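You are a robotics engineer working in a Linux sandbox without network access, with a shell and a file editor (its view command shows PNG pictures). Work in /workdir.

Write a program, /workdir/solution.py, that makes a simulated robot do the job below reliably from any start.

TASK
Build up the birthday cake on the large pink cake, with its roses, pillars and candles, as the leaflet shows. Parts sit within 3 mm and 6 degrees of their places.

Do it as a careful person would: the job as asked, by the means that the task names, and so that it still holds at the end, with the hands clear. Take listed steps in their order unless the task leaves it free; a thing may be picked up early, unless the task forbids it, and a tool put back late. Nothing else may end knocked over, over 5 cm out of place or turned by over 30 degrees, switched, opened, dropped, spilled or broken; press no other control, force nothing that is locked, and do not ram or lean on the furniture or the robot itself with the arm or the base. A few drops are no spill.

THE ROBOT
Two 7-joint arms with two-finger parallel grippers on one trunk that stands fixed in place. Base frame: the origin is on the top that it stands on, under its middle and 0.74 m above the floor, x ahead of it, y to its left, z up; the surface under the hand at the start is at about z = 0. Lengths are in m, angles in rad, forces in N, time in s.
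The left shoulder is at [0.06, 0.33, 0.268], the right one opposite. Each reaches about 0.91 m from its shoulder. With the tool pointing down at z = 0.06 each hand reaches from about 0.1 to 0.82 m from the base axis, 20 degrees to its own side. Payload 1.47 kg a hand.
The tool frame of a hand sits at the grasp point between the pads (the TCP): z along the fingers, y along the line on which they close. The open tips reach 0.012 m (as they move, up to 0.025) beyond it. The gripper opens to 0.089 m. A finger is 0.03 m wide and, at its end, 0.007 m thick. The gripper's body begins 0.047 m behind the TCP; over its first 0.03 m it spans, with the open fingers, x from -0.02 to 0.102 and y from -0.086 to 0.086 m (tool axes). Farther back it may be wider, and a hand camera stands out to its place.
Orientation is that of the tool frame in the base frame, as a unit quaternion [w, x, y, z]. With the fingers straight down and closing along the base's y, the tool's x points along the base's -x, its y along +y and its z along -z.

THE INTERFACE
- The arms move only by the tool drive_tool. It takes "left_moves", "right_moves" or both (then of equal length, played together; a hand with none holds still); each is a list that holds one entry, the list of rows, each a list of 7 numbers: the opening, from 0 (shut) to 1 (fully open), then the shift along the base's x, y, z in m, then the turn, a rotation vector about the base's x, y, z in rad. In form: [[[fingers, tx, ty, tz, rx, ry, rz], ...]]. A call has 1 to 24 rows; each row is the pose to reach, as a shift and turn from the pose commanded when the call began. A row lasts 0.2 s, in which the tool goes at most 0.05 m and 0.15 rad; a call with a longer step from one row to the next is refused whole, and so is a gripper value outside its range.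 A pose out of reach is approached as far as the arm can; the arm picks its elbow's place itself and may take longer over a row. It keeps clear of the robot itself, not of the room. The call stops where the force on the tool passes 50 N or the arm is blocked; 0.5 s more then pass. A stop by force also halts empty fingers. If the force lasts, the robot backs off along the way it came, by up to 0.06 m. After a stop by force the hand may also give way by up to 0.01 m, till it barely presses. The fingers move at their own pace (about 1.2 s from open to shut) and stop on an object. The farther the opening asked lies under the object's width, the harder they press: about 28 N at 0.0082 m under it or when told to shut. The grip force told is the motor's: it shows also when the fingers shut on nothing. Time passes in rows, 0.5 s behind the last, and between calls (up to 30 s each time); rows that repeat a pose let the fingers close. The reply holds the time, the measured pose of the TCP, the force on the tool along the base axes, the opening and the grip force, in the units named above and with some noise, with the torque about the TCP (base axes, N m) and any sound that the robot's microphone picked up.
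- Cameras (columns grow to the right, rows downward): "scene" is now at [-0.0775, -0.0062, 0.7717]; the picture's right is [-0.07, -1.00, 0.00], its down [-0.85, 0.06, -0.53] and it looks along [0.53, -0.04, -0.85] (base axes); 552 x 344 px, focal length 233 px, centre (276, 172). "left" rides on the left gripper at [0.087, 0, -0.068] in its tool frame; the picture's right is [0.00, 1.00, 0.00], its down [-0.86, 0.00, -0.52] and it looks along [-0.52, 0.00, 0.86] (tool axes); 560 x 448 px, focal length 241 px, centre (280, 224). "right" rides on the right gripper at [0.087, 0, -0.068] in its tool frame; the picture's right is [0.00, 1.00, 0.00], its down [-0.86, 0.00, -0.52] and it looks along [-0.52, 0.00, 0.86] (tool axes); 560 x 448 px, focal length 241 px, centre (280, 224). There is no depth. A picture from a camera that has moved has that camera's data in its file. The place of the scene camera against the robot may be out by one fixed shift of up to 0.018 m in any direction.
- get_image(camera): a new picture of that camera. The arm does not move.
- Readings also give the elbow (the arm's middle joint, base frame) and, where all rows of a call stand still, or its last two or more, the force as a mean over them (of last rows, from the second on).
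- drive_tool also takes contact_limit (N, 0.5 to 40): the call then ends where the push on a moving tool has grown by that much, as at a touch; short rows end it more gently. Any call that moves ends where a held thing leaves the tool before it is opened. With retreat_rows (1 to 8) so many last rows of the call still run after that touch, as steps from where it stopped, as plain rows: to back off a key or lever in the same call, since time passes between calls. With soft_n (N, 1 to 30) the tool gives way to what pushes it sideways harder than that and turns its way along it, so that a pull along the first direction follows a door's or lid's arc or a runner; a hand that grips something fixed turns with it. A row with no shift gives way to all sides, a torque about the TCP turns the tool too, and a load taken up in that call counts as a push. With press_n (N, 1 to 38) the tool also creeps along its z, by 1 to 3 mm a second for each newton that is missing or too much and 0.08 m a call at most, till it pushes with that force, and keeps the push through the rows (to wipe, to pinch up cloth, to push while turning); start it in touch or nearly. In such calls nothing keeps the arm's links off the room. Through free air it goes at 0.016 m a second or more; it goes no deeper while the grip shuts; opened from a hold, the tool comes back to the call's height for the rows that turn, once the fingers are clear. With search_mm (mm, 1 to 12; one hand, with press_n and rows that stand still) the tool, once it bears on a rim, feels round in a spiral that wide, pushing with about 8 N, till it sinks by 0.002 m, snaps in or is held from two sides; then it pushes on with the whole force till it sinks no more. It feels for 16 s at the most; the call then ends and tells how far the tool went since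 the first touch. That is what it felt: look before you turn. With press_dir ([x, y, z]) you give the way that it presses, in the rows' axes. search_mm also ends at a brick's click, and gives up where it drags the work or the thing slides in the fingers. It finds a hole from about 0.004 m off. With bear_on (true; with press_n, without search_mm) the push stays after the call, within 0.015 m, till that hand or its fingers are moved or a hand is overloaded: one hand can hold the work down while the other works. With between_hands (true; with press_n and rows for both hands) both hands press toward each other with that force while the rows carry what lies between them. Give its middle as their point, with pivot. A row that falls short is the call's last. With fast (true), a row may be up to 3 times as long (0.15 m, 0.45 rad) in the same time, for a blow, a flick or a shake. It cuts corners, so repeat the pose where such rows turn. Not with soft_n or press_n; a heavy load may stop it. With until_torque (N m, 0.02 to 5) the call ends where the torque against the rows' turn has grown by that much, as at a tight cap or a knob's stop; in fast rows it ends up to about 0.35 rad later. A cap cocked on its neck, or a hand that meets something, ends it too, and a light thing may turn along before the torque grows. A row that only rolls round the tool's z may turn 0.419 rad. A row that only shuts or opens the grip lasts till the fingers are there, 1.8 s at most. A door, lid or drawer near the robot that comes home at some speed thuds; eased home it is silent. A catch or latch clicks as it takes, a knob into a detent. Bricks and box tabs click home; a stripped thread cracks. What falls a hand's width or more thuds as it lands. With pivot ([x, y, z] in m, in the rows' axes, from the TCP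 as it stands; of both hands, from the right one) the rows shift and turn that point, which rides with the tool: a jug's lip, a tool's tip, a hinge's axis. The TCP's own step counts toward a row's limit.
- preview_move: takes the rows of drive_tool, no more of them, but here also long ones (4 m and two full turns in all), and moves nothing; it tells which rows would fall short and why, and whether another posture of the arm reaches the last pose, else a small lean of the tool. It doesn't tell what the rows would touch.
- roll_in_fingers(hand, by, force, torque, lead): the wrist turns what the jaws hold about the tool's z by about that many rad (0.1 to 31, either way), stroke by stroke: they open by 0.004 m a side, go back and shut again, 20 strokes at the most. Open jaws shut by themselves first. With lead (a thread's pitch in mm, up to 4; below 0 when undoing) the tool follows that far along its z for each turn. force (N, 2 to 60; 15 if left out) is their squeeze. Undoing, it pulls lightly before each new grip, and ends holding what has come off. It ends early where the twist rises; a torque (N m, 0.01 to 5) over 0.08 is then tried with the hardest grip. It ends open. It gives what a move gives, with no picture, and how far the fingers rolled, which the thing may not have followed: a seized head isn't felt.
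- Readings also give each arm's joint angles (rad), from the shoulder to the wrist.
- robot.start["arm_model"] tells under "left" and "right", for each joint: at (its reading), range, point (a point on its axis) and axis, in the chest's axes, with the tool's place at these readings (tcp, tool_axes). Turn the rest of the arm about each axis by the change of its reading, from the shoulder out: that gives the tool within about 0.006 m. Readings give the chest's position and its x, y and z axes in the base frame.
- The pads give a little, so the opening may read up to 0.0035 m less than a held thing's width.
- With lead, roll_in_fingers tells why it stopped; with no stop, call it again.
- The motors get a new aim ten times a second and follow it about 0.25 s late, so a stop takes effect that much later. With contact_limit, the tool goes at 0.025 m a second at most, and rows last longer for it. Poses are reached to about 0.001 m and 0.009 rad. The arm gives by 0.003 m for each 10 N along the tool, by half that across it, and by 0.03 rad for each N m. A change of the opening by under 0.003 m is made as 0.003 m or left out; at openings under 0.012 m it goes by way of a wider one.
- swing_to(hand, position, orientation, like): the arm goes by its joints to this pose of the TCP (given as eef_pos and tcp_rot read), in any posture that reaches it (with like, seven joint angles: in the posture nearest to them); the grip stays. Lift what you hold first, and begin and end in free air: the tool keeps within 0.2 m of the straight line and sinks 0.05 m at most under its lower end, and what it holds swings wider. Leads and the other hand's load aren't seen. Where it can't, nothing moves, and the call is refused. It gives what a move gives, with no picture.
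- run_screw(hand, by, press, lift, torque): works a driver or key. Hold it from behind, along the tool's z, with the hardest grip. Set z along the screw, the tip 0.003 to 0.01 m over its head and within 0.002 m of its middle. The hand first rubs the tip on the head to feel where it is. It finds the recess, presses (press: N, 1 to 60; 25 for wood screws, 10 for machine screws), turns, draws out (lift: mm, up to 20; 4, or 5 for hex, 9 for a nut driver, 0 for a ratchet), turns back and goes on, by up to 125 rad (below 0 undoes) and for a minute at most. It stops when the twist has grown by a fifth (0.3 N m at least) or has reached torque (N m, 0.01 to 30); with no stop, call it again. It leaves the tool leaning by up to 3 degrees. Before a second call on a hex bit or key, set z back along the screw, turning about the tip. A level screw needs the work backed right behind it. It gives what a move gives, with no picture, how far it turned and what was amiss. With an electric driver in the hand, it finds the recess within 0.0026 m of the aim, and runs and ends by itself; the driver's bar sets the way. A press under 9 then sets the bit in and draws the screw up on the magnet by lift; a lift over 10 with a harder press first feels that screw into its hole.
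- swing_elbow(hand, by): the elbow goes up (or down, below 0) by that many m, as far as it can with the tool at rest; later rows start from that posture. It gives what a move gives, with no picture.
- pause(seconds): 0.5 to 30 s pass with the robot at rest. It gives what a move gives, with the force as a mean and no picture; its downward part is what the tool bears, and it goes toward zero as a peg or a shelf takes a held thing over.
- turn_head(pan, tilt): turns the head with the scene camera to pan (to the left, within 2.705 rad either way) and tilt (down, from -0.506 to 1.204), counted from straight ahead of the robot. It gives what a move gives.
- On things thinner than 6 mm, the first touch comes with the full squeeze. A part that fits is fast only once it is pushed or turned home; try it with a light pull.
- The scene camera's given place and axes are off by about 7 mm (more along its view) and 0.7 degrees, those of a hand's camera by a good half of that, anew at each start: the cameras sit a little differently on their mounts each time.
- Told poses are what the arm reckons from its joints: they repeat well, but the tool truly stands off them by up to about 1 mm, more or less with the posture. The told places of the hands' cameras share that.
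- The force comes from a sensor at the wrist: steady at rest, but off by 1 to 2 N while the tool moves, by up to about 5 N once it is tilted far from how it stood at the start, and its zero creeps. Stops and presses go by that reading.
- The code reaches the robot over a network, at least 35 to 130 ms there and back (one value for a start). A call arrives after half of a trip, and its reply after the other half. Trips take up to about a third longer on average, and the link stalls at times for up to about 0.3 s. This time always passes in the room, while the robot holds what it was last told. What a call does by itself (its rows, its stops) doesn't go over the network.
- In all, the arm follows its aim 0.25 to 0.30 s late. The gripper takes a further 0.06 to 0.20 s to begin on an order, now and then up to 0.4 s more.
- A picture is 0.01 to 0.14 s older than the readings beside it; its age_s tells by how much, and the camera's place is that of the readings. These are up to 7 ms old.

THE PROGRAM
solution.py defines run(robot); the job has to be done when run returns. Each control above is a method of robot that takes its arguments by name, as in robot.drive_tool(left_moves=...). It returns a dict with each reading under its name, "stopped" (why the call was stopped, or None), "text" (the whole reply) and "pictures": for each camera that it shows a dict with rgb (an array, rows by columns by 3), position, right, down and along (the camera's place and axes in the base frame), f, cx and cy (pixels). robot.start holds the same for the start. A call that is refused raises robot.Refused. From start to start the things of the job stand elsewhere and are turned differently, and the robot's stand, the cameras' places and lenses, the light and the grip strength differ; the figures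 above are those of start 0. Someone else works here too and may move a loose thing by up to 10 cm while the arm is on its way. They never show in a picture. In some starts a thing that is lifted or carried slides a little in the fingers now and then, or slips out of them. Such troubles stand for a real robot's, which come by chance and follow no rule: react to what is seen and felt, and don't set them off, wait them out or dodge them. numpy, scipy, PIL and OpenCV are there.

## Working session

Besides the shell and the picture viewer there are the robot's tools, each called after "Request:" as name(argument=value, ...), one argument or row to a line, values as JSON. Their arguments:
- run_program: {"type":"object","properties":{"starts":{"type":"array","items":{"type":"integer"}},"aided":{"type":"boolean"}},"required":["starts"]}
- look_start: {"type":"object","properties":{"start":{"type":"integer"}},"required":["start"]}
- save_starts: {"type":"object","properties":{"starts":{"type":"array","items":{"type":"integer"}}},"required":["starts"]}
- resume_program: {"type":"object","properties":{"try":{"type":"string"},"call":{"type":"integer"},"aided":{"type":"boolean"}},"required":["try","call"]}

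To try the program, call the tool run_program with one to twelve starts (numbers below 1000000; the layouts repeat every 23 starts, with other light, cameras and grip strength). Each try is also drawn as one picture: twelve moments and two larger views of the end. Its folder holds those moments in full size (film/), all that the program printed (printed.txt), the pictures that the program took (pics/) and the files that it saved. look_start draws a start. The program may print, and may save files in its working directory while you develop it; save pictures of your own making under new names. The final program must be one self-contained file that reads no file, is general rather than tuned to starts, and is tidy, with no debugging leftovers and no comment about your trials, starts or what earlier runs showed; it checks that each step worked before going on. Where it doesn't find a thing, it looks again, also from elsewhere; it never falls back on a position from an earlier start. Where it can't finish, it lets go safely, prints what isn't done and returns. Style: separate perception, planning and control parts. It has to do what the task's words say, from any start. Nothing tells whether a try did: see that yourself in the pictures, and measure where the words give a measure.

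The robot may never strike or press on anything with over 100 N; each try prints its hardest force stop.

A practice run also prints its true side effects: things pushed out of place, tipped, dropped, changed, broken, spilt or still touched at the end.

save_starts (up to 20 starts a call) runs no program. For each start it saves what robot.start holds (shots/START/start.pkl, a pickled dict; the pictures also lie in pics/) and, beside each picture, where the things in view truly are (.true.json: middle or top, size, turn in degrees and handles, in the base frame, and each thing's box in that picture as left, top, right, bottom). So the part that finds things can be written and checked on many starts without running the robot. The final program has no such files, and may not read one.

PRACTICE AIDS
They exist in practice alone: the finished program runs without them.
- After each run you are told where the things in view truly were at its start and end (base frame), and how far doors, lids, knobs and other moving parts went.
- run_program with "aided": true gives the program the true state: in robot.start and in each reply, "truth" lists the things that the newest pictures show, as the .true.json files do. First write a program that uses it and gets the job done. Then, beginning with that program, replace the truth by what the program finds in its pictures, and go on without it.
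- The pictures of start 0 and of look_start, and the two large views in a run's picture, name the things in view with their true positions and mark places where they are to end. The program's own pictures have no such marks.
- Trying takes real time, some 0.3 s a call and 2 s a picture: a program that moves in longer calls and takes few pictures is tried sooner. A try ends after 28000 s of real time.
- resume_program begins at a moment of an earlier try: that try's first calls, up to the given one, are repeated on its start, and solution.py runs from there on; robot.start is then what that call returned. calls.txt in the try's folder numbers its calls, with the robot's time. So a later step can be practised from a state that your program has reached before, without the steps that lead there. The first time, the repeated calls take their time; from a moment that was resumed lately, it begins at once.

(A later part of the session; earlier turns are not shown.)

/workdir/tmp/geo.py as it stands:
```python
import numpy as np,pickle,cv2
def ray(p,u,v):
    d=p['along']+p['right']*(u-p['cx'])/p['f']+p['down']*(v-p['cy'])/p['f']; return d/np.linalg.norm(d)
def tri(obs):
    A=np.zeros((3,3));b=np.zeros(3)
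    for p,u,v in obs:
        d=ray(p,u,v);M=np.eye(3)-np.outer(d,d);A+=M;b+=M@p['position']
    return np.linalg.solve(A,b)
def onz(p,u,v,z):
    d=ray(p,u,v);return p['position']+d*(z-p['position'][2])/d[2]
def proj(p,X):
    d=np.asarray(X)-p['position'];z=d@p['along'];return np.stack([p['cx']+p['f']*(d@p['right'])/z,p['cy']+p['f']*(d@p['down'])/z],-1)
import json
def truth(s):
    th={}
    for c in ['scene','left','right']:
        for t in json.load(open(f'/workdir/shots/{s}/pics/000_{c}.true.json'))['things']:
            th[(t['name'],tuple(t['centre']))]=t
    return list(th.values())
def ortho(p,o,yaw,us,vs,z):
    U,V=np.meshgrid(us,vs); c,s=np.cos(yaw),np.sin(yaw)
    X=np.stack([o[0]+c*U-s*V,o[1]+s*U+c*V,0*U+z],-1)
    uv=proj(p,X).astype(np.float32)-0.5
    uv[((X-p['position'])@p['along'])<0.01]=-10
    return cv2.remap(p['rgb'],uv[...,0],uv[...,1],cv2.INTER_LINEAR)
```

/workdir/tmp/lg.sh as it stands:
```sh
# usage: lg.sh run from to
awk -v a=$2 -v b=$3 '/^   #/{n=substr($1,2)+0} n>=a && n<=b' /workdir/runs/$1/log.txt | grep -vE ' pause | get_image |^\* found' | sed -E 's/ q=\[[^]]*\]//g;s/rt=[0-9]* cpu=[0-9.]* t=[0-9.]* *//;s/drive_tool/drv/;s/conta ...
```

```bash
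cd /workdir; cat src/n_grasp.py; cat src/r_motion.py
```

```text
# ======================================================================================
# Planning: taking parts and putting them down
# ======================================================================================

LEAST_GAP = 1.3 * MM
STAND_OFF, LIFT, HOVER = 55 * MM, 45 * MM, 20 * MM
Move = collections.namedtuple('Move', 'cost hand hold opening tool joints')
Move.__doc__ = """A hand's pose at a part, the part's pose in the hand, and the postures from there back to free air."""


def spins(count):
    return frame(about(2, np.linspace(0, 2 * np.pi, count, endpoint=False)))


def backed(tools, distances):
    """The tool poses (n, 4, 4), drawn back along the fingers by each of the distances."""
    return tools[:, None] @ frame(origin=-np.outer(distances, UP))


def drawn_back(tool, distance):
    return shifted(tool, -distance * tool[:3, 2])


def raised(poses, heights):
    return shifted(poses[:, None], np.outer(heights, UP))


@functools.cache
def holds_of(shape):
    """Ways to pinch a shape: its poses in the tool frame, the widths between the pads, and their costs."""
    pitch, depth, across, inset = grid(np.radians(np.arange(-170, 181, 10)), shape.grips,
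                                       np.array([-9, 0, 9]) * MM, [min(4.5 * MM, shape.radius - 2 * MM), 8 * MM, 13 * MM]).T
    widths = np.round(2 * shape.radius_at(depth), 4)
    tips, axes = finger_reach(widths), about(1, pitch)
    holds = frame(axes, np.c_[across, 0 * across, tips - inset] - axes[..., 2] * depth[:, None])
    levels = np.linspace(0, shape.length, 73)
    line = transform(holds, np.outer(levels, UP))
    within = np.minimum(PAD_HALF_WIDTH - np.abs(line[..., 0]), tips[:, None] - line[..., 2])
    excess = 2 * shape.radius_at(levels) - widths[:, None]
    bearing = np.where(np.abs(excess) < 1.2 * MM, np.clip(within, 0, 7 * MM), 0)
    costs = 0.6 * ramp(bearing.max(1), 7 * MM, 4 * MM) + 0.4 * ramp(bearing.sum(1) * levels[1], 6e-5, 1e-5)
    costs += 0.6 * ramp(widths, 0.6 * shape.radius_at(shape.grips[0]) * 2, 0)
    usable = ~((within > -3 * MM) & (excess > 1.5 * MM)).any(1) & (line[..., 2].min(1) > -28 * MM)
    return holds[usable], widths[usable], costs[usable]


def endwise_holds(shape):
    """The same for holds with one pad on either end, which serve to fetch a part out of a corner."""
    across, inset = grid(np.array([-10, -5, 0, 5, 10]) * MM, np.array([5, 8]) * MM).T
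    origins = np.c_[across, np.full(len(inset), shape.length / 2), finger_reach(shape.length) - inset]
    return frame(about(0, np.pi / 2), origins), np.full(len(inset), shape.length), 1.5 + ramp(np.abs(across), 0, 15 * MM)


def pinched(hold, shape):
    """The hold that results when the pads shut on a part: it comes to lie midway between them."""
    endwise = abs(hold[1, 2]) > 0.7
    axis = unit(hold[:3, 2] * ([0, 1, 0] if endwise else [1, 0, 1]))
    depth = shape.length / 2 if endwise else np.clip((UP * finger_reach(0.02) - hold[:3, 3]) @ hold[:3, 2], 0, shape.length)
    axes = axes_along(axis, UP if endwise else np.cross([0, 1, 0], axis))
    return frame(axes, (hold[:3, 3] + hold[:3, 2] * depth) * [1, 0, 1] - axis * depth)


def release_opening(shape, holds):
    """How far the fingers open to leave a part in each of the holds."""
    endwise = np.abs(holds[..., 1, 2]) > 0.7
    return np.where(endwise, shape.length, 2 * shape.radius_at(shape.grips).max()) + 9 * MM


def probes(seat, tool, count, span):
    """Motions by which to try a seat: none at first, then small ones round the aim. The plate is turned as well."""
    along = azimuth_of(tool[:3, 1]) + np.pi / 2
    motions = frame(origin=span * direction(along + np.radians([0, 180, 60, 240, 120, 300])))
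    if seat.shape is PLATE:
        turns = seat.pose @ frame(about(2, np.array([1.3, -1.3]) * span / norm(FEET[0, :2]))) @ inverse(seat.pose)
        motions = np.concatenate([turns, motions])
    return [frame(), *motions[:count]]


class Handling:
    """Chooses how to take a part so that it can also be put where it has to go.

    So that a way that has failed is not chosen over and over, `whim` blurs the costs, and moves
    near the tool poses in `shunned` cost extra.
    """

    def __init__(self, planner):
        self.planner, self.world = planner, planner.world
        self.whim, self.shunned = 0.0, []

    def rate(self, hand, paths, openings, ignore):
        """Which paths (n, k, 4, 4) the hand can follow: indices, joints (m, k, 7), and costs for want of room.

        A path's first pose is its tightest.
        """
        index, gaps = np.arange(len(paths)), np.full(len(paths), World.ROOM)
        for step in range(paths.shape[1]):
            for opening in np.unique(openings[index]):
                rows, body = index[openings[index] == opening], hand_balls(opening)
                room = self.world.clearance(transform(paths[rows, step], body[:, :3]), body[:, 3], ignore)
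                gaps[rows] = np.minimum(gaps[rows], room)
            index = index[gaps[index] >= LEAST_GAP]
        kept, joints = self.planner.tracks(hand, paths[index])
        index = index[kept]
        for end in (0, -1):
            if len(index):
                room = self.planner.clearance(hand, joints[:, end], hand_balls(WIDEST)[-40:], None, ignore)
                index, joints = index[room > 4 * MM], joints[room > 4 * MM]
        tightness = 2 * ramp(gaps[index], 4 * MM, LEAST_GAP) + 0.8 * ramp(gaps[index], 10 * MM, 3 * MM)
        return index, joints, tightness + strain(joints).max(1, initial=0)

    def cheapest(self, hand, holds, kinds, paths, openings, costs, count, ignore=()):
        """Up to `count` moves of different kinds, cheapest first; each path comes with its hold, kind, opening and cost."""
        tools = paths[:, 0]
        costs = costs + 0.5 * (1 + tools[:, 2, 2]) + 1.5 * self.planner.crowding(hand, tools)
        costs += self.planner.random.normal(0, self.whim, len(costs))
        for tool in self.shunned:
            unlike = norm((tools - tool)[:, :3, 3]) + 0.03 * angle_between(tools[:, :3, 2], tool[:3, 2])
            costs += 3 * ramp(unlike, 18 * MM, 6 * MM)
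        lowest = transform(tools, hand_balls(openings.min())[::12, :3])[..., 2].min(1)
        order = np.flatnonzero((tools[:, 2, 2] < 0.1) & (lowest > 0))
        order, best = order[np.argsort(costs[order])], {}
        for batch in np.split(order, range(300, len(order), 300)) if len(order) else ():
            if len(best) >= count and costs[batch[0]] + 0.5 > sorted(move.cost for move in best.values())[count - 1]:
                break
            batch = batch[self.planner.arms[hand].postures(tools[batch])[1].any(-1)]
            for i, joints, extra in zip(*self.rate(hand, paths[batch], openings[batch], ignore)):
                i = batch[i]
                if kinds[i] not in best or costs[i] + extra < best[kinds[i]].cost:
                    best[kinds[i]] = Move(costs[i] + extra, hand, holds[i], openings[i], tools[i], joints)
        return sorted(best.values(), key=lambda move: move.cost)[:count]

    def picks(self, hand, thing, holds, widths, costs, count):
        """The cheapest moves that take the thing in one of the holds."""
        number, spin, slack = grid(range(len(holds)), range(24), [0, 1]).T
        tools = thing.pose @ spins(24)[spin] @ inverse(holds)[number]
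        paths = np.concatenate([backed(tools, [0, 12 * MM, 28 * MM]), raised(tools, [LIFT]), backed(tools, [STAND_OFF])], 1)
        openings = np.minimum(widths[number] + np.array([6.5, 15])[slack] * MM, WIDEST)
        return self.cheapest(hand, holds[number], number, paths, openings, costs[number] + 0.4 * (1 - slack), count)

    def eased(self, hand, tool, pick):
        """The pose for a pick after a last look: the given one, or one as near to it as there is room for."""
        turned = frame(pick.tool[:3, :3], tool[:3, 3] + (tool - pick.tool)[:3, 2] * finger_reach(pick.opening))
        tools = np.vstack([[tool, turned], raised(turned[None], [0.7 * MM, 1.5 * MM])[0], [pick.tool]])
        index = self.rate(hand, backed(tools, [0, 12 * MM]), np.full(len(tools), pick.opening), ())[0]
        return tools[index.min()] if len(index) else turned

    def puts(self, hand, thing, holds, hold_costs, goals, costs, rise, count=1):
        """The cheapest moves that bring the thing down to different goals in one of the holds."""
        number, goal = grid(range(len(holds)), range(len(goals))).T
        paths = raised(goals[goal] @ inverse(holds)[number], [0, rise / 3, rise])
        openings = release_opening(thing.shape, holds)[number]
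        return self.cheapest(hand, holds[number], goal, paths, openings, hold_costs[number] + costs[goal], count, [thing])

    def insertion(self, hand, thing, holds, hold_costs, seats, now=None):
        """A move into one of the seats, or None: all the way if there is room for the fingers, else far enough to stand.

        Seats far from the robot are favoured, as the near ones would bar the way to them. If the
        thing's pose is given as `now`, it is turned about its axis as little as may be.
        """
        entry, poses = thing.shape.entry, np.array([seat.pose for seat in seats])
        if now is not None and thing.shape is not PLATE:
            poses = frame(axes_along(-UP, now[:3, 0]), poses[:, :3, 3])
        goals = (poses[:, None] @ spins(4 if thing.shape is PLATE else 24)).reshape(-1, 4, 4)
        costs = 20 * thing.shape.length * ramp(goals[:, 0, 3] - poses[:, 0, 3].max(), 0, -0.06)
        if now is not None:
            costs += 1.5 * np.sqrt(angle_between(goals[:, :3, 0], now[:3, 0] * [1, 1, 0]))
        shorts = np.array([0, entry - 11 * MM] if entry > 15 * MM else [0])
        costs = np.add.outer(costs, 0.9 * (shorts > 0)).ravel()
        goals = raised(goals, shorts).reshape(-1, 4, 4)
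        return next(iter(self.puts(hand, thing, holds, hold_costs, goals, costs, entry + LIFT)), None)

    def tamping(self, thing, seat):
        """A move that sets the shut fingers of either hand on top of a part in its seat, or None."""
        holds = frame(about(1, np.radians([0, 20, -20])), UP * finger_reach(0))
        number, spin = grid(range(len(holds)), range(24)).T
        paths = raised((seat.pose @ spins(24))[spin] @ inverse(holds)[number], [0, LIFT / 3, LIFT])
        moves = [move for hand in HANDS
                 for move in self.cheapest(hand, holds[number], number, paths, np.zeros(len(paths)), 2.0 * (number > 0), 1, [thing])]
        return min(moves, key=lambda move: move.cost, default=None)

    def layings(self, hand, thing, holds, hold_costs, spots, count):
        """Moves that leave the thing at one of the spots: lying if the hold allows that, the plate on its feet."""
        shape = thing.shape
        slopes = [-np.pi / 2] if shape is PLATE else [0, 0.45, -0.45, -0.9, -1.4]
        spot, heading, slope, roll = grid(range(len(spots)), np.arange(8) * np.pi / 4, slopes, np.arange(4) * np.pi / 2).T
        places = spots[spot.astype(int)]
        axes = direction(azimuth_of(places - self.planner.arms[hand].shoulder) + heading, slope)
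        lowest = (np.outer(np.sin(slope), shape.depths) - np.outer(np.cos(slope), shape.radii)).min(1) - shape.feet
        tops = places - axes * [1, 1, 0] * shape.length / 2 + np.outer(1.5 * MM - lowest, UP)
        goals = frame(axes_along(axes, direction(heading, 1.5)) @ about(2, roll), tops)
        return self.puts(hand, thing, holds, hold_costs, goals, 2 * np.abs(slope) + 0.03 * spot, LIFT, count)

    def free_spots(self, hand, board, thing, count=8):
        """Roomy places on the mat or just beside it that suit the hand, best first."""
        spots = transform(board, grid(np.arange(-0.38, 0.39, 0.02), np.arange(-0.22, 0.11, 0.02), [0]))
        level = np.stack([level_under(spots + 0.04 * way, [self.world.mat()]) for way in circle(8)])
        spots = (spots * [1, 1, 0] + level[0, :, None] * UP)[np.ptp(level, axis=0) == 0]
        room = self.world.room(spots + 0.02 * UP, [thing])
        span = norm((spots - self.planner.arms[hand].shoulder)[:, :2])
        room -= max(thing.shape.radius - 0.015, 0)
        costs = ramp(room, 0.09, 0.04) + 3 * np.abs(span - 0.48) + 10 * (room < 0.045)
        costs += 3 * ramp(norm((spots - transform(board, STAND_PLACE[None]))[:, :2]), 0.2, 0.14)
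        chosen = []
        while len(chosen) < count:
            chosen.append(spots[costs.argmin()])
            costs = costs + 2 * ramp(norm(spots - chosen[-1]), 0.06, 0)
        return np.array(chosen)

    def ways_out(self, thing):
        """Level shifts that take a part from its corner into the open without running into anything, and their costs."""
        headings, lengths = circle(24) @ self.world.mat().axes.T, np.arange(19) * 12 * MM
        shifts = (headings[:, None] * lengths[:, None]).reshape(-1, 3)
        balls = thing.shape.balls(thing.pose)
        gaps = self.world.clearance(balls[:, :3] + shifts[:, None], balls[:, 3], [thing]).reshape(len(headings), -1)
        levels = level_under(thing.middle + shifts, [self.world.mat()]).reshape(gaps.shape)
        passable = (gaps > np.minimum(gaps[:, :1], 0) - 3 * MM) & (levels == levels[:, :1])
        line = thing.top + np.outer(np.linspace(0, thing.shape.length, 5), thing.axis)
        room = self.world.room(line + shifts[:, None], [thing]).min(1) - thing.shape.radius
        useful = np.logical_and.accumulate(passable, 1).ravel() & (room > max(room[0], 0) + 5 * MM)
        return shifts[useful], (4 * ramp(room, 30 * MM, 0) + 12 * norm(shifts))[useful]

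    def tips_behind(self, thing, shifts):
        """Ways to set shut fingers behind a part, to push it along the shifts: the shift's number, tool, opening and cost."""
        floor = level_under(thing.middle, [self.world.mat()])
        heights = np.arange(floor + 3 * MM, max(thing.middle[2] + 0.3 * thing.shape.radius, floor + 4 * MM), 5 * MM)[:3]
        way, turn, lean, height, aside = grid(range(len(shifts)), np.arange(4) * np.pi / 2, [0, 0.35, -0.35],
                                              heights, np.array([0, 3, -3]) * MM).T
        ahead, balls = unit(shifts[way.astype(int)]), thing.shape.balls(thing.pose)
        rear = (ahead @ (thing.middle - balls[:, :3]).T + balls[:, 3]).max(1) + PAD_HALF_WIDTH * (1.2 + np.abs(lean))
        tips = thing.middle * [1, 1, 0] - ahead * rear[:, None] + np.cross(UP, ahead) * aside[:, None]
        tips[:, 2] = height + PAD_HALF_WIDTH * np.abs(np.sin(lean))
        tools = upright(tips, azimuth_of(ahead) + turn) @ frame(about(1, lean)) @ frame(origin=-UP * finger_reach(0))
        costs = 60 * (height - floor) + 100 * np.abs(aside) + np.abs(np.cos(turn)) + 2 * np.abs(lean)
        return way.astype(int), tools, 0 * way, costs

    def tips_on_top(self, thing, shifts):
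        """The same for finger tips that are set on top of a part, to drag it."""
        depth = min(thing.shape.grips, key=lambda grip: abs(grip - thing.shape.middle))
        radius = thing.shape.radius_at(depth)
        way, gap, flip, lean = grid(range(len(shifts)), [1, 0], [0, np.pi], [0, 0.3, -0.3]).T
        openings = np.round(gap * radius, 3) * (radius > 6 * MM)
        touch = thing.point(depth) + np.outer(np.sqrt(radius ** 2 - openings ** 2 / 4), UP)
        tips = np.c_[PAD_HALF_WIDTH * np.sign(lean), 0 * lean, -finger_reach(openings)]
        tools = upright(touch, azimuth_of(thing.axis) + flip) @ frame(about(1, lean)) @ frame(origin=tips)
        return way.astype(int), tools, openings, 5 - gap + 3 * np.abs(lean)

    def shoving(self, thing, on_top):
        """A move that pushes or drags a part out of a corner, or None. Its hold tells where the part is to end."""
        shifts, costs = self.ways_out(thing)
        if not len(shifts):
            return None
        way, tools, openings, extra = (self.tips_on_top if on_top else self.tips_behind)(thing, shifts)
        paths = np.concatenate([shifted(tools[:, None], shifts[way, None] * np.linspace(0, 1, 7)[:, None]),
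                                raised(shifted(tools, shifts[way]), [LIFT]), raised(tools, [LIFT])], 1)
        holds = inverse(tools) @ shifted(thing.pose, shifts[way])
        moves = [move for hand in HANDS for move in self.cheapest(hand, holds, way, paths, openings, costs[way] + extra, 1, [thing])]
        return min(moves, key=lambda move: move.cost, default=None)

    def paired(self, thing, onward, inserting):
        """The cheapest pick, by either hand, and the put that `onward(hand, holds, costs)` finds for it; or None."""
        holds, widths, costs = holds_of(thing.shape)
        if not inserting:
            holds, widths, costs = map(np.concatenate, zip(holds_of(thing.shape), endwise_holds(thing.shape)))
        pitches = angle_between(holds[:, :3, 2], UP)
        apt = pitches < (1.65 if inserting else np.inf)
        costs = costs + 0.5 * (pitches if inserting else np.abs(pitches - np.pi / 2))
        for count in (25, len(holds)):
            pairs = []
            for hand in HANDS:
                picks = self.picks(hand, thing, holds[apt], widths[apt], costs[apt], count)
                put = picks and onward(hand, np.array([pick.hold for pick in picks]), np.array([pick.cost for pick in picks]))
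                pairs += [(pick, put) for pick in picks if put and (pick.hold == put.hold).all()]
            if pairs:
                return min(pairs, key=lambda pair: pair[1].cost)
        return None


# ======================================================================================
# Control: moving the arms
# ======================================================================================

MOST_ROWS = 24


class Setback(Exception):
    """A step did not work out; the job may try it another way."""


class NoWay(Setback):
    """An arm cannot get where it is wanted."""


class Lost(Setback):
    """A thing of the shape is not at the spot where it was expected."""

    def __init__(self, shape, spot):
        super().__init__(f'a {shape.name} is missing')
        self.shape, self.spot = shape, spot


class Arms:
    """Moves the two arms and keeps their latest readings."""

    def __init__(self, robot, planner):
        self.robot, self.planner, self.reading = robot, planner, robot.start
        self.rested = False
        self.asked = {hand: WIDEST for hand in HANDS}
        self.load = {hand: np.zeros((0, 4)) for hand in HANDS}
        self.mounts = {hand: MOUNT for hand in HANDS}
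        self.casts = {hand: np.zeros(3, np.float32) for hand in HANDS}

    def pose(self, hand):
        turn = Rotation.from_quat(np.roll(self.reading[hand + '_tcp_rot'], -1))
        return frame(turn.as_matrix(), self.reading[hand + '_eef_pos'])

    def joints(self, hand):
        return np.array(self.reading[hand + '_joint angles'])

    def opening(self, hand):
        return float(self.reading[hand + '_opening'])

    def force(self, hand):
        return np.array(self.reading.get(hand + '_mean force', self.reading[hand + '_force']))

    def body(self, hand):
        """The hand and what it holds, as balls in the tool frame."""
        return np.vstack([hand_balls(self.opening(hand)), self.load[hand]])

    def occupied(self, hand):
        return self.planner.occupied(hand, self.joints(hand), self.body(hand))

    def picture(self, hand):
        """A picture from a hand, or from the head for None, once the arms have come to rest."""
        if not self.rested:
            self.rest()
        camera = hand or 'scene'
        view = View(self.robot.get_image(camera=camera)['pictures'][camera], hand)
        if hand:
            view.tool = frame(view.pose[:3, :3] @ MOUNT[:3, :3].T, self.pose(hand)[:3, 3])
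            view.pose = view.tool @ self.mounts[hand]
            view.tints -= self.casts[hand]
        for side in HANDS:
            view.robot += self.planner.arms[side].solids(self.joints(side), self.pose(side), self.opening(side))
        return view

    def rest(self):
        self.reading, self.rested = self.robot.pause(seconds=0.5), True

    def drive(self, paths, **options):
        """Takes each hand through its poses, one to a row; tells whether it was stopped on the way."""
        moves = {}
        for hand, poses in paths.items():
            now = self.pose(hand)
            turns = rotation_vector(poses[:, :3, :3] @ now[:3, :3].T)
            grip = np.full(len(poses), self.asked[hand] / WIDEST)
            moves[hand + '_moves'] = [np.c_[grip, poses[:, :3, 3] - now[:3, 3], turns].tolist()]
        try:
            self.reading, self.rested = self.robot.drive_tool(**moves, **options), False
        except self.robot.Refused as refusal:
            raise NoWay(f'a move was refused: {refusal}') from refusal
        return bool(self.reading['stopped'])

    def was_false_alarm(self):
        """Whether the last move was stopped only because fingers that pinch nothing lost touch with something."""
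        return 'left the tool' in (self.reading['stopped'] or '') and not any(len(load) for load in self.load.values())

    def slide(self, hand, goal, pace=25 * MM, rests=0, **options):
        return self.slide_all({hand: goal}, pace, rests, **options)

    def slide_all(self, goals, pace, rests=0, **options):
        """Moves each tool along a straight line and keeps it there for some rows; tells whether it was stopped."""
        for _ in range(3):
            rows = min(max(steps_between(self.pose(hand), goal, pace, 0.1) for hand, goal in goals.items()), MOST_ROWS - rests)
            shares = np.minimum(np.arange(1, rows + rests + 1) / rows, 1)
            stopped = self.drive({hand: blend(self.pose(hand), goal, shares) for hand, goal in goals.items()}, **options)
            if not self.was_false_alarm():
                break
        return stopped

    def bear(self, start, goal, pace, **options):
        """Moves both hands as one, so that what they bear goes gently from one pose to another; tells of a stop."""
        calls = steps_between(start, goal, pace * (MOST_ROWS - 1), 0.5)
        for begin, end in itertools.pairwise(blend(start, goal, np.linspace(0, 1, calls + 1))):
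            rows = np.clip(steps_between(begin, end, pace, 0.025), 3, MOST_ROWS - 1)
            speeds = np.r_[np.minimum(np.minimum(np.arange(rows), np.arange(rows)[::-1]) + 1, 3), 0]
            motions = blend(begin, end, np.cumsum(speeds) / speeds.sum()) @ inverse(begin)
            if self.drive({hand: motions @ self.pose(hand) for hand in HANDS}, **options):
                return True
        return False

    def grip(self, hand, opening):
        """Drives the fingers to an opening and returns the one that they reach."""
        self.asked[hand] = opening
        self.drive({hand: self.pose(hand)[None]})
        return self.opening(hand)

    def press(self, hand, height, most):
        """Pushes the tool down to a height, making up for the arm's give, with about `most` newtons at most.

        It ends unloaded, and returns by how much it stayed above that height.
        """
        idle, give = self.force(hand)[2], 0.0
        for _ in range(4):
            spare = most - (self.force(hand)[2] - idle)
            goal = shifted(self.pose(hand), UP * (height - self.pose(hand)[2, 3]))
            stopped = self.slide(hand, goal, 1.5 * MM, 2, contact_limit=float(np.clip(spare, 3, 30)))
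            short = self.pose(hand)[2, 3] - height
            give = 0.0 if stopped else give + short
            if stopped or short < 0.4 * MM or self.force(hand)[2] - idle > most - 2:
                break
        if give > 0.5 * MM:
            self.slide(hand, shifted(self.pose(hand), UP * min(give, 5 * MM)))
        return short

    def swing(self, hand, joints, pose=None, splits=3):
        """Goes straight through the joints' space, in halves where the tool would stray too far."""
        now = self.joints(hand)
        if pose is None:
            pose = self.planner.arms[hand].forward(joints[None])[0][0]
        if not splits or self.planner.is_direct(hand, now, joints):
            turn = np.roll(Rotation.from_matrix(pose[:3, :3]).as_quat(), 1)
            self.rested = False
            try:
                self.reading = self.robot.swing_to(hand=hand, position=pose[:3, 3].tolist(),
                                                   orientation=turn.tolist(), like=joints.tolist())
            except self.robot.Refused as refusal:
                if not splits:
                    raise NoWay(f'the {hand} arm cannot swing there: {refusal}') from refusal
            else:
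                if not self.reading['stopped']:
                    return
                if not (splits and self.was_false_alarm()):
                    raise Setback(f'the {hand} arm was stopped: {self.reading["stopped"]}')
                now = self.joints(hand)
        self.swing(hand, (now + joints) / 2, None, splits - 1)
        self.swing(hand, joints, pose, splits - 1)

    def go(self, hand, pose, track, may_shift_other=True):
        """Takes the hand to a pose in free air, moving the other arm aside if it is in the way.

        `track` is the posture for that pose, or several that the hand is about to take, ending with that one.
        A wrist that is bent back gets a wide berth: short of room, the robot would swing its elbow out instead.
        """
        body, other, track = self.body(hand), OTHER[hand], np.atleast_2d(track)
        berth = np.array([0, 0, 0, 0.08 * (track[-1, 5] < BENT_BACK)])
        rival, now, joints, route = self.occupied(other) + berth, self.joints(hand), track[-1], None
        if self.planner.apart(*self.planner.arms[hand].balls(track, body), rival).min() > ROUTE_GAP:
            route = self.planner.route(hand, now, joints, body, rival)
        if route is None and may_shift_other and (alone := self.planner.route(hand, now, joints, body, None)) is not None:
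            way = np.vstack([track, *(np.linspace(a, b, 4) for a, b in zip([now, *alone], alone))])
            self.step_aside(other, self.planner.occupied(hand, way, body) + berth)
            route = self.planner.route(hand, now, joints, body, self.occupied(other))
        if route is None:
            raise NoWay(f'no free way for the {hand} arm')
        for via in route[:-1]:
            self.swing(hand, via)
        self.swing(hand, joints, pose)

    def step_aside(self, hand, keep_off=np.zeros((0, 4))):
        """Parks the hand, fingers down, well away from the given balls."""
        arm = self.planner.arms[hand]
        outward = np.sign(arm.shoulder[1])
        swivel, span, height, yaw = grid(np.arange(-0.4, 1.3, 0.2), [0.25, 0.35, 0.45], [0.25, 0.33, 0.42], [-1, 0, 1]).T
        places = arm.shoulder * [1, 1, 0] + direction(outward * swivel) * span[:, None] + height[:, None] * UP
        poses = upright(places, outward * swivel + yaw)
        for berth in (0.07, 0.03, 0.0):
            found = self.planner.choose(hand, poses, np.zeros(len(poses)), self.joints(hand), self.body(hand),
                                        keep_off + [0, 0, 0, berth])
            if found:
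                break
        self.go_to_any(found, may_shift_other=False)

    def park(self):
        """Takes both hands up and away from the work, as far as there is a way."""
        for hand in sorted(HANDS, key=lambda hand: -self.pose(hand)[2, 3]):
            with contextlib.suppress(NoWay):
                self.step_aside(hand, self.occupied(OTHER[hand]))

    def go_to_any(self, options, may_shift_other=True):
        """Goes to the cheapest of the options (cost, hand, pose, joints) that has a free way; returns its hand."""
        for _, hand, pose, joints in sorted(options, key=lambda option: option[0]):
            try:
                self.go(hand, pose, joints, may_shift_other)
                return hand
            except NoWay:
                continue
        raise NoWay('no free way for an arm')
```

```bash
cd /workdir; cat tmp/load.py tmp/dev.py tmp/devlog.py tmp/res.sh tmp/t85.py; ls runs | tail -40
```

```text
import glob,pickle,time,sys,json
exec(''.join(open(f).read() for f in sorted(glob.glob('/workdir/src/[a-x]_*.py'))))
np.set_printoptions(precision=4,suppress=True,linewidth=170)
sys.path.insert(0,'/workdir/tmp')
from tile import tile
from geo import truth
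def start(s): return pickle.load(open(f'/workdir/shots/{s}/start.pkl','rb'))
def data(path):
    d=pickle.load(open(path,'rb')); V=[]
    for x in d['views']:
        v=View.__new__(View); v.__dict__.update(x); V.append(v); v.tints=tints_of(v.rgb)
        v.robot=[Box(p,h) if n=='Box' else Ball(p[:3,3],h) for n,p,h in v.robot] if isinstance(v.robot,list) else []
    d['views']=V; return d
def bgr(v): return np.ascontiguousarray(v.rgb[:,:,::-1])
SURV={int(p.split('start')[1].split('/')[0]):p for p in glob.glob('/workdir/runs/011_start*/data.pkl')}
def alltruth(d,s=None):
    T={}
    for v in d['views']:
        for t in v.truth or []: T[(t['name'],tuple(t['centre']))]=t
    return list(T.values())
def readtool(v):
    i=0 if v.hand=='left' else 1; n=len(v.robot)//2
    return v.robot[i*n+17].pose@inverse(hand_boxes(0.0888)[0][0].pose)
def calibrated(s):
    import os
    d=data(SURV[s]); V=[v for v in d['views'] if v.hand]; f=f'/workdir/tmp/cal{s}.pkl'
    for v in V: v.tool=frame(v.tool[:3,:3],readtool(v)[:3,3])
    if not os.path.exists(f):
        S=[v.past() for v in V]
        pose,m,ok=calibrate(S,find_pink_disc(S,d['mat']))
        for v in V: v.pose=v.tool@m[v.hand]
        if not first_hole_is_red([v.past() for v in V],pose): pose=pose@frame(about(2,np.pi))
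        pickle.dump((pose,m),open(f,'wb'))
    d['cake'],d['mounts']=pickle.load(open(f,'rb'))
    for v in V: v.pose=v.tool@d['mounts'][v.hand]
    d['hand']=V; d['scenes']=[View(d['start']['pictures']['scene']),d['views'][-1]]; d['truth']=alltruth(d)
    return d

def laid(s):
    d=calibrated(s); board,lf,casts=pickle.load(open(f'/workdir/tmp/lay{s}.pkl','rb'))
    for v in d['hand']: v.tints=v.tints-casts[v.hand].astype(np.float32)
    w=World(); del w.items[1:]; w.add(board_at(board)); w.add(leaflet_at(lf)); w.add(Thing(BIG_CAKE,d['cake']))
    c=transform(board,STAND_PLACE[None])[0]*[1,1,0]+UP*0.093
    sp,fit=match_holes([v.past() for v in d['hand']],SMALL_CAKE,upright(c),0.02,np.radians(np.arange(0,90,1.0)))
    w.add(Thing(SMALL_CAKE,sp)); d.update(world=w,board=board,leaflet=lf,small=sp,smallfit=fit); return d
KEY={'red rose':'red sugar','yellow rose':'yellow sugar','pillar':'pillar','holder':'holder','candle':'twist','plate':'separator'}
def centre(t): return t.point((0.039 if t.shape is PLATE else t.shape.length)/2)
def match(t,T):
    c=centre(t); T=[x for x in T if KEY[t.name] in x['name']]
    if not T: return None,np.ones(3),0
    x=min(T,key=lambda x:norm(c-x['centre'])); return x,c-x['centre'],np.degrees(angle_between(t.axis,-UP))-x['tilt']
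def draw(im,v,t,col=(255,0,255),k=1,o=(0,0)):
    ol=outline_of(t.shape); tw=v.eye-t.top; i=int(round(angle_between(tw,t.axis)/ol.STEP))
    for p in v.project(t.top+ol.points[i,:48]@axes_along(t.axis,tw).T): cv2.circle(im,tuple(np.round(((p-o+.5)*k-.5)*16).astype(int)),12,col,-1,cv2.LINE_AA,4)
def crop(v,t,half=None,out=150,extra=()):
    p=v.project(t.point(t.shape.length/2)); half=half or int(max(t.shape.length*.75,t.shape.radius*1.3)*v.focal/norm(v.eye-t.top)); o=np.round(p).astype(int)-half; k=out/(2*half)
    M=np.array([[k,0,-o[0]*k+(k-1)/2],[0,k,-o[1]*k+(k-1)/2]],float); im=cv2.warpAffine(bgr(v),M,(out,out),flags=cv2.INTER_CUBIC)
    draw(im,v,t,k=k,o=o)
    for e in extra: draw(im,v,e,(0,255,0),k,o)
    return im
_dev=open('/workdir/tmp/dev.py').read()
SHAPES={s.name:s for s in (PLATE,*ROSES.values(),CANDLE,PILLAR,HOLDER,BIG_CAKE,SMALL_CAKE,FOOT,BOARD)}
class Upk(pickle.Unpickler):
    def persistent_load(s,p): return SHAPES[p[1]] if p[0]=='shape' else globals()[p[1]] if p[0]=='class' else None
def upk(p): return Upk(open(p,'rb')).load()
def vw(run,n,pose=None):
    v=upk(f'/workdir/runs/{run}/view{n}.pkl'); v.tints=tints_of(v.rgb)-(v.cast if v.cast is not None else 0)
    if pose is not None: v.pose=pose
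    return v
def views_of(run): return sorted(int(p.split('view')[1][:-4]) for p in glob.glob(f'/workdir/runs/{run}/view*.pkl'))
def state(run,n):
    d=upk(f'/workdir/runs/{run}/state{n}.pkl'); w=World(); w.items[:]=d['items']
    P=Planner(d['start'],w); return d,w,P,Handling(P)
def desc(m): return None if m is None else f'{m.hand[0]} {"E" if abs(m.hold[1,2])>.7 else "b"}{np.degrees(np.arctan2(m.hold[0,2],m.hold[2,2])):.0f} t{np.degrees(angle_between(m.tool[:3,2],-UP)):.0f} w{m.opening*1000:.0f} c{m.cost:.1f}'
import os, traceback
KEY={'red rose':'red sugar','yellow rose':'yellow sugar','pillar':'pillar','holder':'holder','candle':'twist','plate':'separator','small cake':'small white','large cake':'large pink'}
SHAPES={s.name:s for s in (PLATE,*ROSES.values(),CANDLE,PILLAR,HOLDER,BIG_CAKE,SMALL_CAKE,FOOT,BOARD)}
G={}
def vs(shape,pose):
    T=[x for x in (G['robot'].truth or []) if KEY[shape.name] in x['name']]
    c=pose[:3,3]+pose[:3,2]*(0.039 if shape is PLATE else shape.length)/2; tilt=np.degrees(angle_between(pose[:3,2],-UP))
    if not T: return f'at {np.round(c,4)} tilt {tilt:.0f}'
    x=min(T,key=lambda x:norm(c-x['centre'])); return f'at {np.round(c,3)} err {np.round((c-x["centre"])*1000,1)} tilt {tilt:.0f}/{x.get("tilt")}'
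def desc(m): return None if m is None else f'{m.hand[0]} {"E" if abs(m.hold[1,2])>.7 else "b"}{np.degrees(np.arctan2(m.hold[0,2],m.hold[2,2])):.0f} t{np.degrees(angle_between(m.tool[:3,2],-UP)):.0f} w{m.opening*1000:.0f} c{m.cost:.1f}'
def hook(owner,name,before=None,after=None):
    f=owner[name] if isinstance(owner,dict) else getattr(owner,name)
    def g(*a,**k):
        if before: before(*a,**k)
        r=f(*a,**k)
        if after: after(r,*a,**k)
        return r
    owner.__setitem__(name,g) if isinstance(owner,dict) else setattr(owner,name,g)
class Pk(pickle.Pickler):
    def persistent_id(s,o):
        if isinstance(o,Shape): return ('shape',o.name)
        if isinstance(o,type) and o.__name__ in globals() and globals()[o.__name__] is o: return ('class',o.__name__)
        if isinstance(o,np.ndarray) and o.dtype==np.float32 and o.ndim>1 and o.size>10000: return ('none',0)
class Upk(pickle.Unpickler):
    def persistent_load(s,p): return SHAPES[p[1]] if p[0]=='shape' else globals()[p[1]] if p[0]=='class' else None
def dump(name,o):
    with open(name,'wb') as f: Pk(f).dump(o)
def save_state(b,tag):
    n=G['robot'].n; sc=b.scout
    dump(f'state{n}.pkl',dict(items=b.world.items,scout={k:v for k,v in vars(sc).items() if k not in('arms','planner','world','random')},arms={k:v for k,v in vars(b.arms).items() if k not in ('robot','planner')},held=b.held,n=n,start={k:v for k,v in G['start'].items() if k in('arm_model','chest axes','chest position')}))
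    log(f'== STATE {n} {tag} t={b.arms.reading.get("clock")} rt={time.time()-G["robot"].t0:.0f}')
def load_state(robot,path):
    d=Upk(open(path,'rb')).load(); robot.start={**robot.start,**d['start']}; b=Builder(robot); G['start']=d['start']
    b.world.items[:]=d['items']; vars(b.scout).update(d['scout']); vars(b.arms).update(d['arms']); b.held=d['held']; robot.n=d['n']; b.scout.survey=lambda:None; return b
def pic(r,arms,hand):
    r.n=G['robot'].n; r.cast=arms.casts.get(hand); r.truth=G['robot'].truth; dump(f'view{r.n}.pkl',r)
hook(Arms,'picture',after=pic)
hook(Builder,'advance',before=lambda b,seats:save_state(b,f'{seats[0].shape.name} {len(seats)}'))
hook(Builder,'recover',before=lambda b,t:log('!! TROUBLE',type(t).__name__,t))
hook(Builder,'choose',after=lambda r,b,seat:log('* plan',r[0].name,desc(r[1]),'>',desc(r[2])))
hook(Scout,'inspect',before=lambda s,t:log('* inspect',t.name,vs(t.shape,t.pose)),after=lambda r,s,t:log('*   ->',vs(t.shape,t.pose),[v.n for v in r]))
hook(Scout,'check',after=lambda r,s,t,v:log('* check',vs(t.shape,t.pose),v[-1].n))
hook(globals(),'find_parts',after=lambda r,sh,*a:log('* found',sh.name,np.round([f for f,t in r],2)))
hook(globals(),'find_mat',after=lambda r,*a:log('* mat',round(r[1],2)))
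hook(globals(),'calibrate',after=lambda r,*a:log('* calib',round(r[2],2),vs(BIG_CAKE,r[0])))
hook(Landmarks,'offset',after=lambda r,m,v,**k:log('* offset',v.hand,v.n,np.round(r[0]*1000,1),round(r[1],2),round(r[2],2),f'd={norm(v.eye-m.focus):.2f} el={np.degrees(np.arcsin(unit(v.eye-m.focus)[2])):.0f}'))
def _held(r,sh,views,pose,tool,rnd,trust):
    r=(r,float(np.divide(*Fitter(sh,views,None).support(r[None,:3,3],r[None,:3,2]))[0]))
    log('* held',vs(sh,r[0]),f'fit {r[1]:.2f} moved',np.round((r[0]-pose)[:3,3]*1000,1),f'{np.degrees(angle_between(r[0][:3,2],pose[:3,2])):.1f}'); dump(f'held{G["robot"].n}.pkl',dict(shape=sh,views=[(v.n,v.pose) for v in views],pose=r[0],prior=pose,items=G['b'].world.items))
hook(globals(),'fit_held',after=_held)
hook(globals(),'turn_to_feet',after=lambda r,v,p:log('* feet',round(r[1],2),np.degrees(azimuth_of(r[0][:3,0]))%90))
hook(Arms,'press',after=lambda r,*a:log('* pressed, short',round(r*1000,1)))
hook(Handling,'tamping',after=lambda r,*a:log('* TAMP',desc(r)))
hook(Builder,'confirm',after=lambda r,b,t,seat:log('* SEATED',t.name,vs(t.shape,seat.pose)))
hook(globals(),'height_over_seat',after=lambda r,*a:log('* height',round(r[0]*1000,1),round(r[1],2)))
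def begin(robot,resume=None):
    robot=G['robot']=Spy(robot); G['start']=robot.start
    G['b']=b=load_state(robot,resume) if resume else Builder(robot)
    return b
def _moved(r,arms,hand):
    T=G['robot'].truth or []; K=G.setdefault('known',{})
    for t in T:
        if t['name'].count('cake') and 'pillar' not in t['name'] or 'separator' in t['name'] or 'leaflet' in t['name']:
            c=np.array(t['centre'])
            if t['name'] in K and norm(c-K[t['name']])>0.0025: log('* MOVED',t['name'],K[t['name']],c,t.get('tilt'),t.get('turn'))
            if t['name'] not in K or norm(c-K[t['name']])>0.0025: K[t['name']]=c
hook(Arms,'picture',after=_moved)
hook(Builder,'serves',after=lambda r,b,put,*a:log('* serves',r,desc(put)))
hook(Landmarks,'motion',after=lambda r,m,*a:log('* motion',np.round((transform(r[0],m.top[None])[0]-m.top)*1000,1),round(np.degrees(azimuth_of(r[0][:3,0])),1),'fit',round(r[1],2)))
hook(Scout,'locate',after=lambda r,s,c,*a:log('* locate',c.name,vs(c.shape,c.pose)))
hook(Builder,'mount',after=lambda r,b,seat:log('* NOTE','SMALL' if seat.part else 'cleared'))
hook(Builder,'shove',before=lambda b,t:log('* NOTE drag'))
hook(Handling,'shoving',after=lambda r,h,t,top:log('* shoveplan',top,r and (round(r.cost,1),r.hand,r.tool[:3,3],(r.tool@r.hold-t.pose)[:2,3])))
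hook(Scout,'review',after=lambda r,s,seats:log('* NOTE','R'+''.join('?' for x in seats if not x.part)))
hook(globals(),'find_leaflet',after=lambda r,*a:log('* leaflet',r[0][:3,3],r[0][:3,0],round(r[1],2),[(t['centre'],t.get('yaw')) for t in G['robot'].truth or [] if 'leaflet' in t['name']]))
hook(Scout,'check_spike',after=lambda r,s,seat:log('* spike',np.round(seat.place[:3,3]*1000,1),vs(PLATE,shifted(seat.pose,-UP*.030))))
hook(Bearer,'weight',after=lambda r,b:log('* weight',round(r,2),b.arms.force('left'),b.arms.force('right'),*([vs(SMALL_CAKE,b.pose())] if b.holds else [])))
hook(globals(),'plan_cradle',after=lambda r,*a:log('* cradle',r and [desc(m) for m in r.moves]))
import pickle, time
_LOG = open('log.txt', 'a', buffering=1)
def log(*a):
    with np.printoptions(precision=4, suppress=True, linewidth=200):
        print(*a, file=_LOG)
class Spy:
    """dev only: logs every call"""
    def __init__(s, robot):
        s.r = robot; s.start = robot.start; s.Refused = robot.Refused; s.n = 0; s.t0 = time.time(); s.truth = None; s.cpu = time.process_time()
    def __getattr__(s, name):
        f = getattr(s.r, name)
        def call(**kw):
            s.n += 1; cpu = time.process_time() - s.cpu
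            try: o = f(**kw)
            except s.Refused as e:
                log(f'#{s.n}', name, 'REFUSED', e); s.n -= 1; raise
            s.cpu = time.process_time()
            s.truth = o.get('truth', s.truth)
            hs = [h for h in HANDS if kw.get('hand') == h or h + '_moves' in kw]
            txt = f'   #{s.n} {name} rt={time.time()-s.t0:.0f} cpu={cpu:.1f} t={o.get("clock")} ' + ' '.join(f'{k}={v}' for k, v in kw.items() if k not in ('left_moves','right_moves','position','orientation','like','hand'))
            for h in hs:
                if name == 'drive_tool': txt += f' {h} n={len(kw[h+"_moves"][0])} d={np.round(np.array(kw[h+"_moves"][0][-1][1:4])*1000,1)}'
                if name == 'swing_to': txt += f' {h} err={np.round((np.array(o[h+"_eef_pos"])-kw["position"])*1000,1)} dq={np.abs(np.array(o[h+"_joint angles"])-kw["like"]).max():.2f}'
                txt += f' p={o[h+"_eef_pos"]} F={o.get(h+"_mean force",o[h+"_force"])} w={o[h+"_opening"]} q={np.round(o[h+"_joint angles"],2).tolist()}'
            if o.get('stopped'): txt += ' STOPPED ' + str(o['stopped'])
            odd = {k: v for k, v in o.items() if not k.startswith(('left_','right_','chest','head','truth','text','pictures','clock','stopped','arm_model')) and 'allow' not in k}
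            if odd: txt += ' ' + str(odd)
            log(txt); return o
        return call
# usage: res.sh run state
echo "RESUME='/workdir/runs/$1/state$2.pkl'" > /workdir/tmp/r0.py; bash /workdir/tmp/build.sh tmp/devlog.py tmp/dev.py tmp/r0.py tmp/r2.py
exec(open('/workdir/tmp/load.py').read())
def skewed_holds(shape,skews):
    holds, widths, costs = holds_of(shape)
    number, skew = grid(range(len(holds)), np.radians(skews)).T; number=number.astype(int)
    pinch=frame(origin=np.outer(finger_reach(widths[number]),UP))
    return frame(about(2,skew))@holds[number], np.round(widths[number]+2*PAD_HALF_WIDTH*np.abs(np.sin(skew)),3), costs[number]+1+2*np.abs(skew)
run='028_start50'
S=sorted(int(p.split('state')[1][:-4]) for p in glob.glob(f'runs/{run}/state*.pkl'))
for n in [x for x in S if x>=745]:
    d,w,P,H=state(run,n); t=[t for t in w.things() if t.shape is HOLDER and t.top[2]<.1]
    if not t or abs(t[0].middle[1]-.44)>.03: continue
    t=t[0]; out=[n,np.round(t.middle,3),np.round(t.axis,2)]
    for hs in (holds_of(HOLDER),skewed_holds(HOLDER,[-15,15]),skewed_holds(HOLDER,[-30,30])):
        t0=time.time(); p=H.picks('left',t,*hs,25); out.append(f'| {len(p)} {desc(p[0]) if p else None} {time.time()-t0:.0f}s')
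    print(*out)
print([ (s.__class__.__name__,np.round(s.pose[:3,3],3),getattr(s,'half',None)) for it in w.items if it.name=='board' for s in it.solids])
022_start24
022_start25
022_start26
022_start29
022_start30
022_start32
022_start34
022_start35
022_start36
022_start39
022_start41
023_start23
024_start23
025_start23
026_start23
027_start100
027_start20
027_start21
027_start22
027_start46
027_start55
027_start60
027_start70
027_start74
027_start79
027_start88
027_start95
028_start22
028_start48
028_start50
028_start52
028_start53
028_start57
028_start58
028_start59
028_start61
028_start62
028_start63
028_start64
029_start63
```

```bash
cd /workdir; cat tmp/lg.sh; grep -n "cradle" runs/028_start63/log.txt | head; awk '/\* cradle/{f=1} f{print; n++} n>44{exit}' runs/028_start63/log.txt | sed 's/ q=\[[^]]*\]//g; s/rt=[0-9]* cpu=[0-9.]*//' | cut -c1-260
```

```text
# usage: lg.sh run from to
awk -v a=$2 -v b=$3 '/^   #/{n=substr($1,2)+0} n>=a && n<=b' /workdir/runs/$1/log.txt | grep -vE ' pause | get_image |^\* found' | sed -E 's/ q=\[[^]]*\]//g;s/rt=[0-9]* cpu=[0-9.]* t=[0-9.]* *//;s/drive_tool/drv/;s/contact_limit/cl/;s/ +/ /g;s/stopped in row ([0-9]+).*changed by/r\1/;s/swing_to (left|right) err=[^]]*\] dq=[0-9.]*/sw \1/' | cut -c1-${4:-150}
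734:* cradle ['l b-24 t24 w86 c3.2', 'r b-36 t36 w86 c3.1']
* cradle ['l b-24 t24 w86 c3.2', 'r b-36 t36 w86 c3.1']
   #536 drive_tool  t=799.7  left n=1 d=[0. 0. 0.] p=[0.2366, 0.1189, 0.2144] F=[-0.59, -1.94, 0.48] w=0.0858
   #537 drive_tool  t=801.5  right n=1 d=[0. 0. 0.] p=[0.4777, -0.1818, 0.2288] F=[0.12, -1.77, 0.07] w=0.0858
   #538 swing_to  t=803.9  right err=[-0.1  0.  -0.1] dq=0.06 p=[0.5406, -0.2075, 0.1813] F=[-0.7, 0.3, 0.2] w=0.0858
   #539 swing_to  t=805.9  right err=[-0.6 -0.3 -0.1] dq=0.01 p=[0.4592, -0.0223, 0.3214] F=[-0.7, 3.3, 1.0] w=0.0858
   #540 swing_to  t=808.1  right err=[ 0.9 -0.3 -0. ] dq=0.01 p=[0.2084, 0.0176, 0.0765] F=[-1.0, -0.2, 0.4] w=0.0858
   #541 swing_to  t=812.2  left err=[-0.   0.2 -0.6] dq=0.01 p=[0.2846, 0.1772, 0.1423] F=[0.0, -0.8, 0.4] w=0.0858
   #542 swing_to  t=814.1  left err=[-0.2 -0.2 -0.4] dq=0.01 p=[0.2683, 0.2047, 0.0805] F=[0.2, -1.4, 0.6] w=0.0858
   #543 drive_tool  t=817.2 contact_limit=5 left n=6 d=[ -6.6  -9.9 -27. ] p=[0.2616, 0.1949, 0.0538] F=[0.32, -0.85, 0.28] w=0.0858 right n=6 d=[  0.4  17.9 -24.3] p=[0.2076, 0.0365, 0.0522] F=[-0.52, -0.59, 0.64] w=0.0858
   #544 drive_tool  t=820.0 contact_limit=5 left n=11 d=[ -5.6  -8.6 -23.1] p=[0.2562, 0.1864, 0.031] F=[0.21, -0.85, 0.13] w=0.0858 right n=11 d=[  2.1  13.7 -20.2] p=[0.2098, 0.0496, 0.0322] F=[-0.46, -0.49, 0.9] w=0.0858
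   #545 pause  t=821.1 seconds=0.5
* weight -1.1 [ 0.2  -0.8   0.17] [-0.47 -0.52  0.93]
   #546 drive_tool  t=824.3 contact_limit=14 left n=13 d=[-4.1 -9.2 -0.3] p=[0.2529, 0.1783, 0.031] F=[2.79, 5.08, -0.07] w=0.0869 right n=13 d=[ 2.4 10.3 -0.3] p=[0.21, 0.0581, 0.0309] F=[-2.61, -6.36, 0.36] w=0.0866
   #547 drive_tool  t=826.5  left n=8 d=[ 0.  0. 14.] p=[0.2519, 0.1772, 0.0444] F=[0.5, 1.1, -1.2] w=0.0866 right n=8 d=[ 0.  0. 14.] p=[0.212, 0.0598, 0.0455] F=[-1.1, -2.4, -1.4] w=0.0858
   #548 pause  t=827.6 seconds=0.5
* weight 3.55 [ 0.47  0.8  -1.15] [-0.95 -2.21 -1.3 ] at [0.216 0.125 0.079] err [ 0.6  1.2 -4.5] tilt 0/10
   #549 drive_tool  t=830.0  left n=9 d=[ -0.9  -0.2 152.3] p=[0.2512, 0.1781, 0.1968] F=[1.3, 1.5, -0.7] w=0.0866 right n=9 d=[ -0.9  -0.2 152.4] p=[0.2113, 0.0588, 0.1978] F=[-1.6, -2.8, -1.7] w=0.0858
   #550 drive_tool  t=833.8  left n=16 d=[ 2.507e+02 -1.590e+02  1.000e-01] p=[0.5014, 0.018, 0.1962] F=[0.8, 1.2, -0.4] w=0.0866 right n=16 d=[ 250.5 -159.    -0. ] p=[0.462, -0.1002, 0.1979] F=[-1.0, -3.0, -1.3] w=0.0866
   #551 drive_tool  t=835.9  left n=7 d=[  0.2   0.6 -30.3] p=[0.5019, 0.0186, 0.1662] F=[0.7, 0.0, -0.1] w=0.0866 right n=7 d=[  0.2   0.6 -30.4] p=[0.462, -0.099, 0.1679] F=[-1.0, -1.4, -0.2] w=0.0866
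   #552 pause  t=836.9 seconds=0.5
* weight 1.53 [ 0.77 -0.02 -0.14] [-0.97 -1.36 -0.29] at [ 0.466 -0.034  0.202] err [17.6  6.4 13.9] tilt 0/26
   #553 drive_tool  t=838.4  left n=4 d=[-0.1 -0.3 30. ] p=[0.5021, 0.0187, 0.1963] F=[0.2, 1.1, -0.7] w=0.0866 right n=4 d=[-0.2 -0.2 30. ] p=[0.4624, -0.0991, 0.1978] F=[-0.4, -2.1, -1.4] w=0.0858
   #554 drive_tool  t=842.2  left n=16 d=[-251.2  158.6    0. ] p=[0.2506, 0.1763, 0.1967] F=[-0.1, -1.3, 0.3] w=0.0858 right n=16 d=[-2.511e+02  1.585e+02  1.000e-01] p=[0.2103, 0.0597, 0.1977] F=[-0.2, -0.2, 0.9] w=0.0858
   #555 drive_tool  t=844.6  left n=9 d=[   0.8    0.3 -152.5] p=[0.2509, 0.1775, 0.0436] F=[0.2, -1.1, 0.0] w=0.0858 right n=9 d=[   0.6    0.3 -152.4] p=[0.2111, 0.06, 0.0455] F=[-1.4, -0.3, 1.4] w=0.0858
   #556 drive_tool  t=848.4 contact_limit=5 left n=16 d=[  0.   -0.  -14.8] p=[0.2519, 0.1771, 0.0292] F=[0.4, -1.0, 0.2] w=0.0858 right n=16 d=[  0.    0.  -14.8] p=[0.2116, 0.0598, 0.0317] F=[-1.9, -0.9, 2.4] w=0.0858
   #557 drive_tool  t=851.6  left n=13 d=[ 5.2 10.2  1.2] p=[0.2566, 0.1871, 0.0309] F=[-0.1, -1.2, -0.1] w=0.0858 right n=13 d=[ -1.3 -10.5  -0. ] p=[0.2103, 0.05, 0.0307] F=[-1.1, -0.1, 0.7] w=0.0858
   #558 drive_tool  t=853.8  left n=8 d=[13.  18.8 49.8] p=[0.2703, 0.2068, 0.0806] F=[0.3, -0.9, 0.6] w=0.0858 right n=8 d=[ -2.1 -33.   45.5] p=[0.2087, 0.0163, 0.0765] F=[-0.4, -0.7, 0.5] w=0.0858
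!! TROUBLE Setback the small cake did not get onto the spike
== STATE 558 small cake 1 t=853.8 rt=1642
   #559 swing_to  t=855.3  left err=[-0.2 -0.   0.2] dq=0.03 p=[0.3466, 0.1456, 0.1712] F=[-0.4, -1.9, 0.7] w=0.0858
   #560 swing_to  t=856.6  left err=[ 0.5 -0.7 -0. ] dq=0.01 p=[0.4017, 0.1139, 0.1995] F=[-0.4, -2.8, 1.2] w=0.0858
   #561 pause  t=857.7 seconds=0.5
   #562 get_image  t=None camera=left {'taken': ''}
* MOVED large pink cake [ 0.465 -0.033  0.049] [ 0.466 -0.03   0.049] 0 None
* MOVED separator plate [ 0.465 -0.034  0.148] [ 0.468 -0.03   0.148] 0 None
* MOVED small white cake [0.215 0.125 0.066] [0.315 0.046 0.067] 112 None
   #563 swing_to  t=859.6  right err=[ 0.1 -0.8  0. ] dq=0.02 p=[0.3911, -0.1587, 0.2383] F=[-0.8, 2.1, 0.5] w=0.0858
   #564 pause  t=860.6 seconds=0.5
   #565 get_image  t=None camera=right {'taken': ''}
* MOVED small white cake [0.315 0.046 0.067] [0.34  0.061 0.049] 166 None
* offset left 562 [ 2.1  2.5 -2.2] 0.29 0.37 d=0.22 el=40
* offset right 565 [-0.7  3.7  1.4] 0.27 0.38 d=0.22 el=40
* spike [   0.    0. -110.] at [ 0.467 -0.029  0.147] err [-1.3  0.8 -0.6] tilt 0/0
   #566 swing_to  t=862.8  left err=[-0.4  0.2 -0.3] dq=0.02 p=[0.2435, 0.1908, 0.1472] F=[-0.1, -2.2, 0.7] w=0.0858
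   #567 pause  t=863.9 seconds=0.5
```

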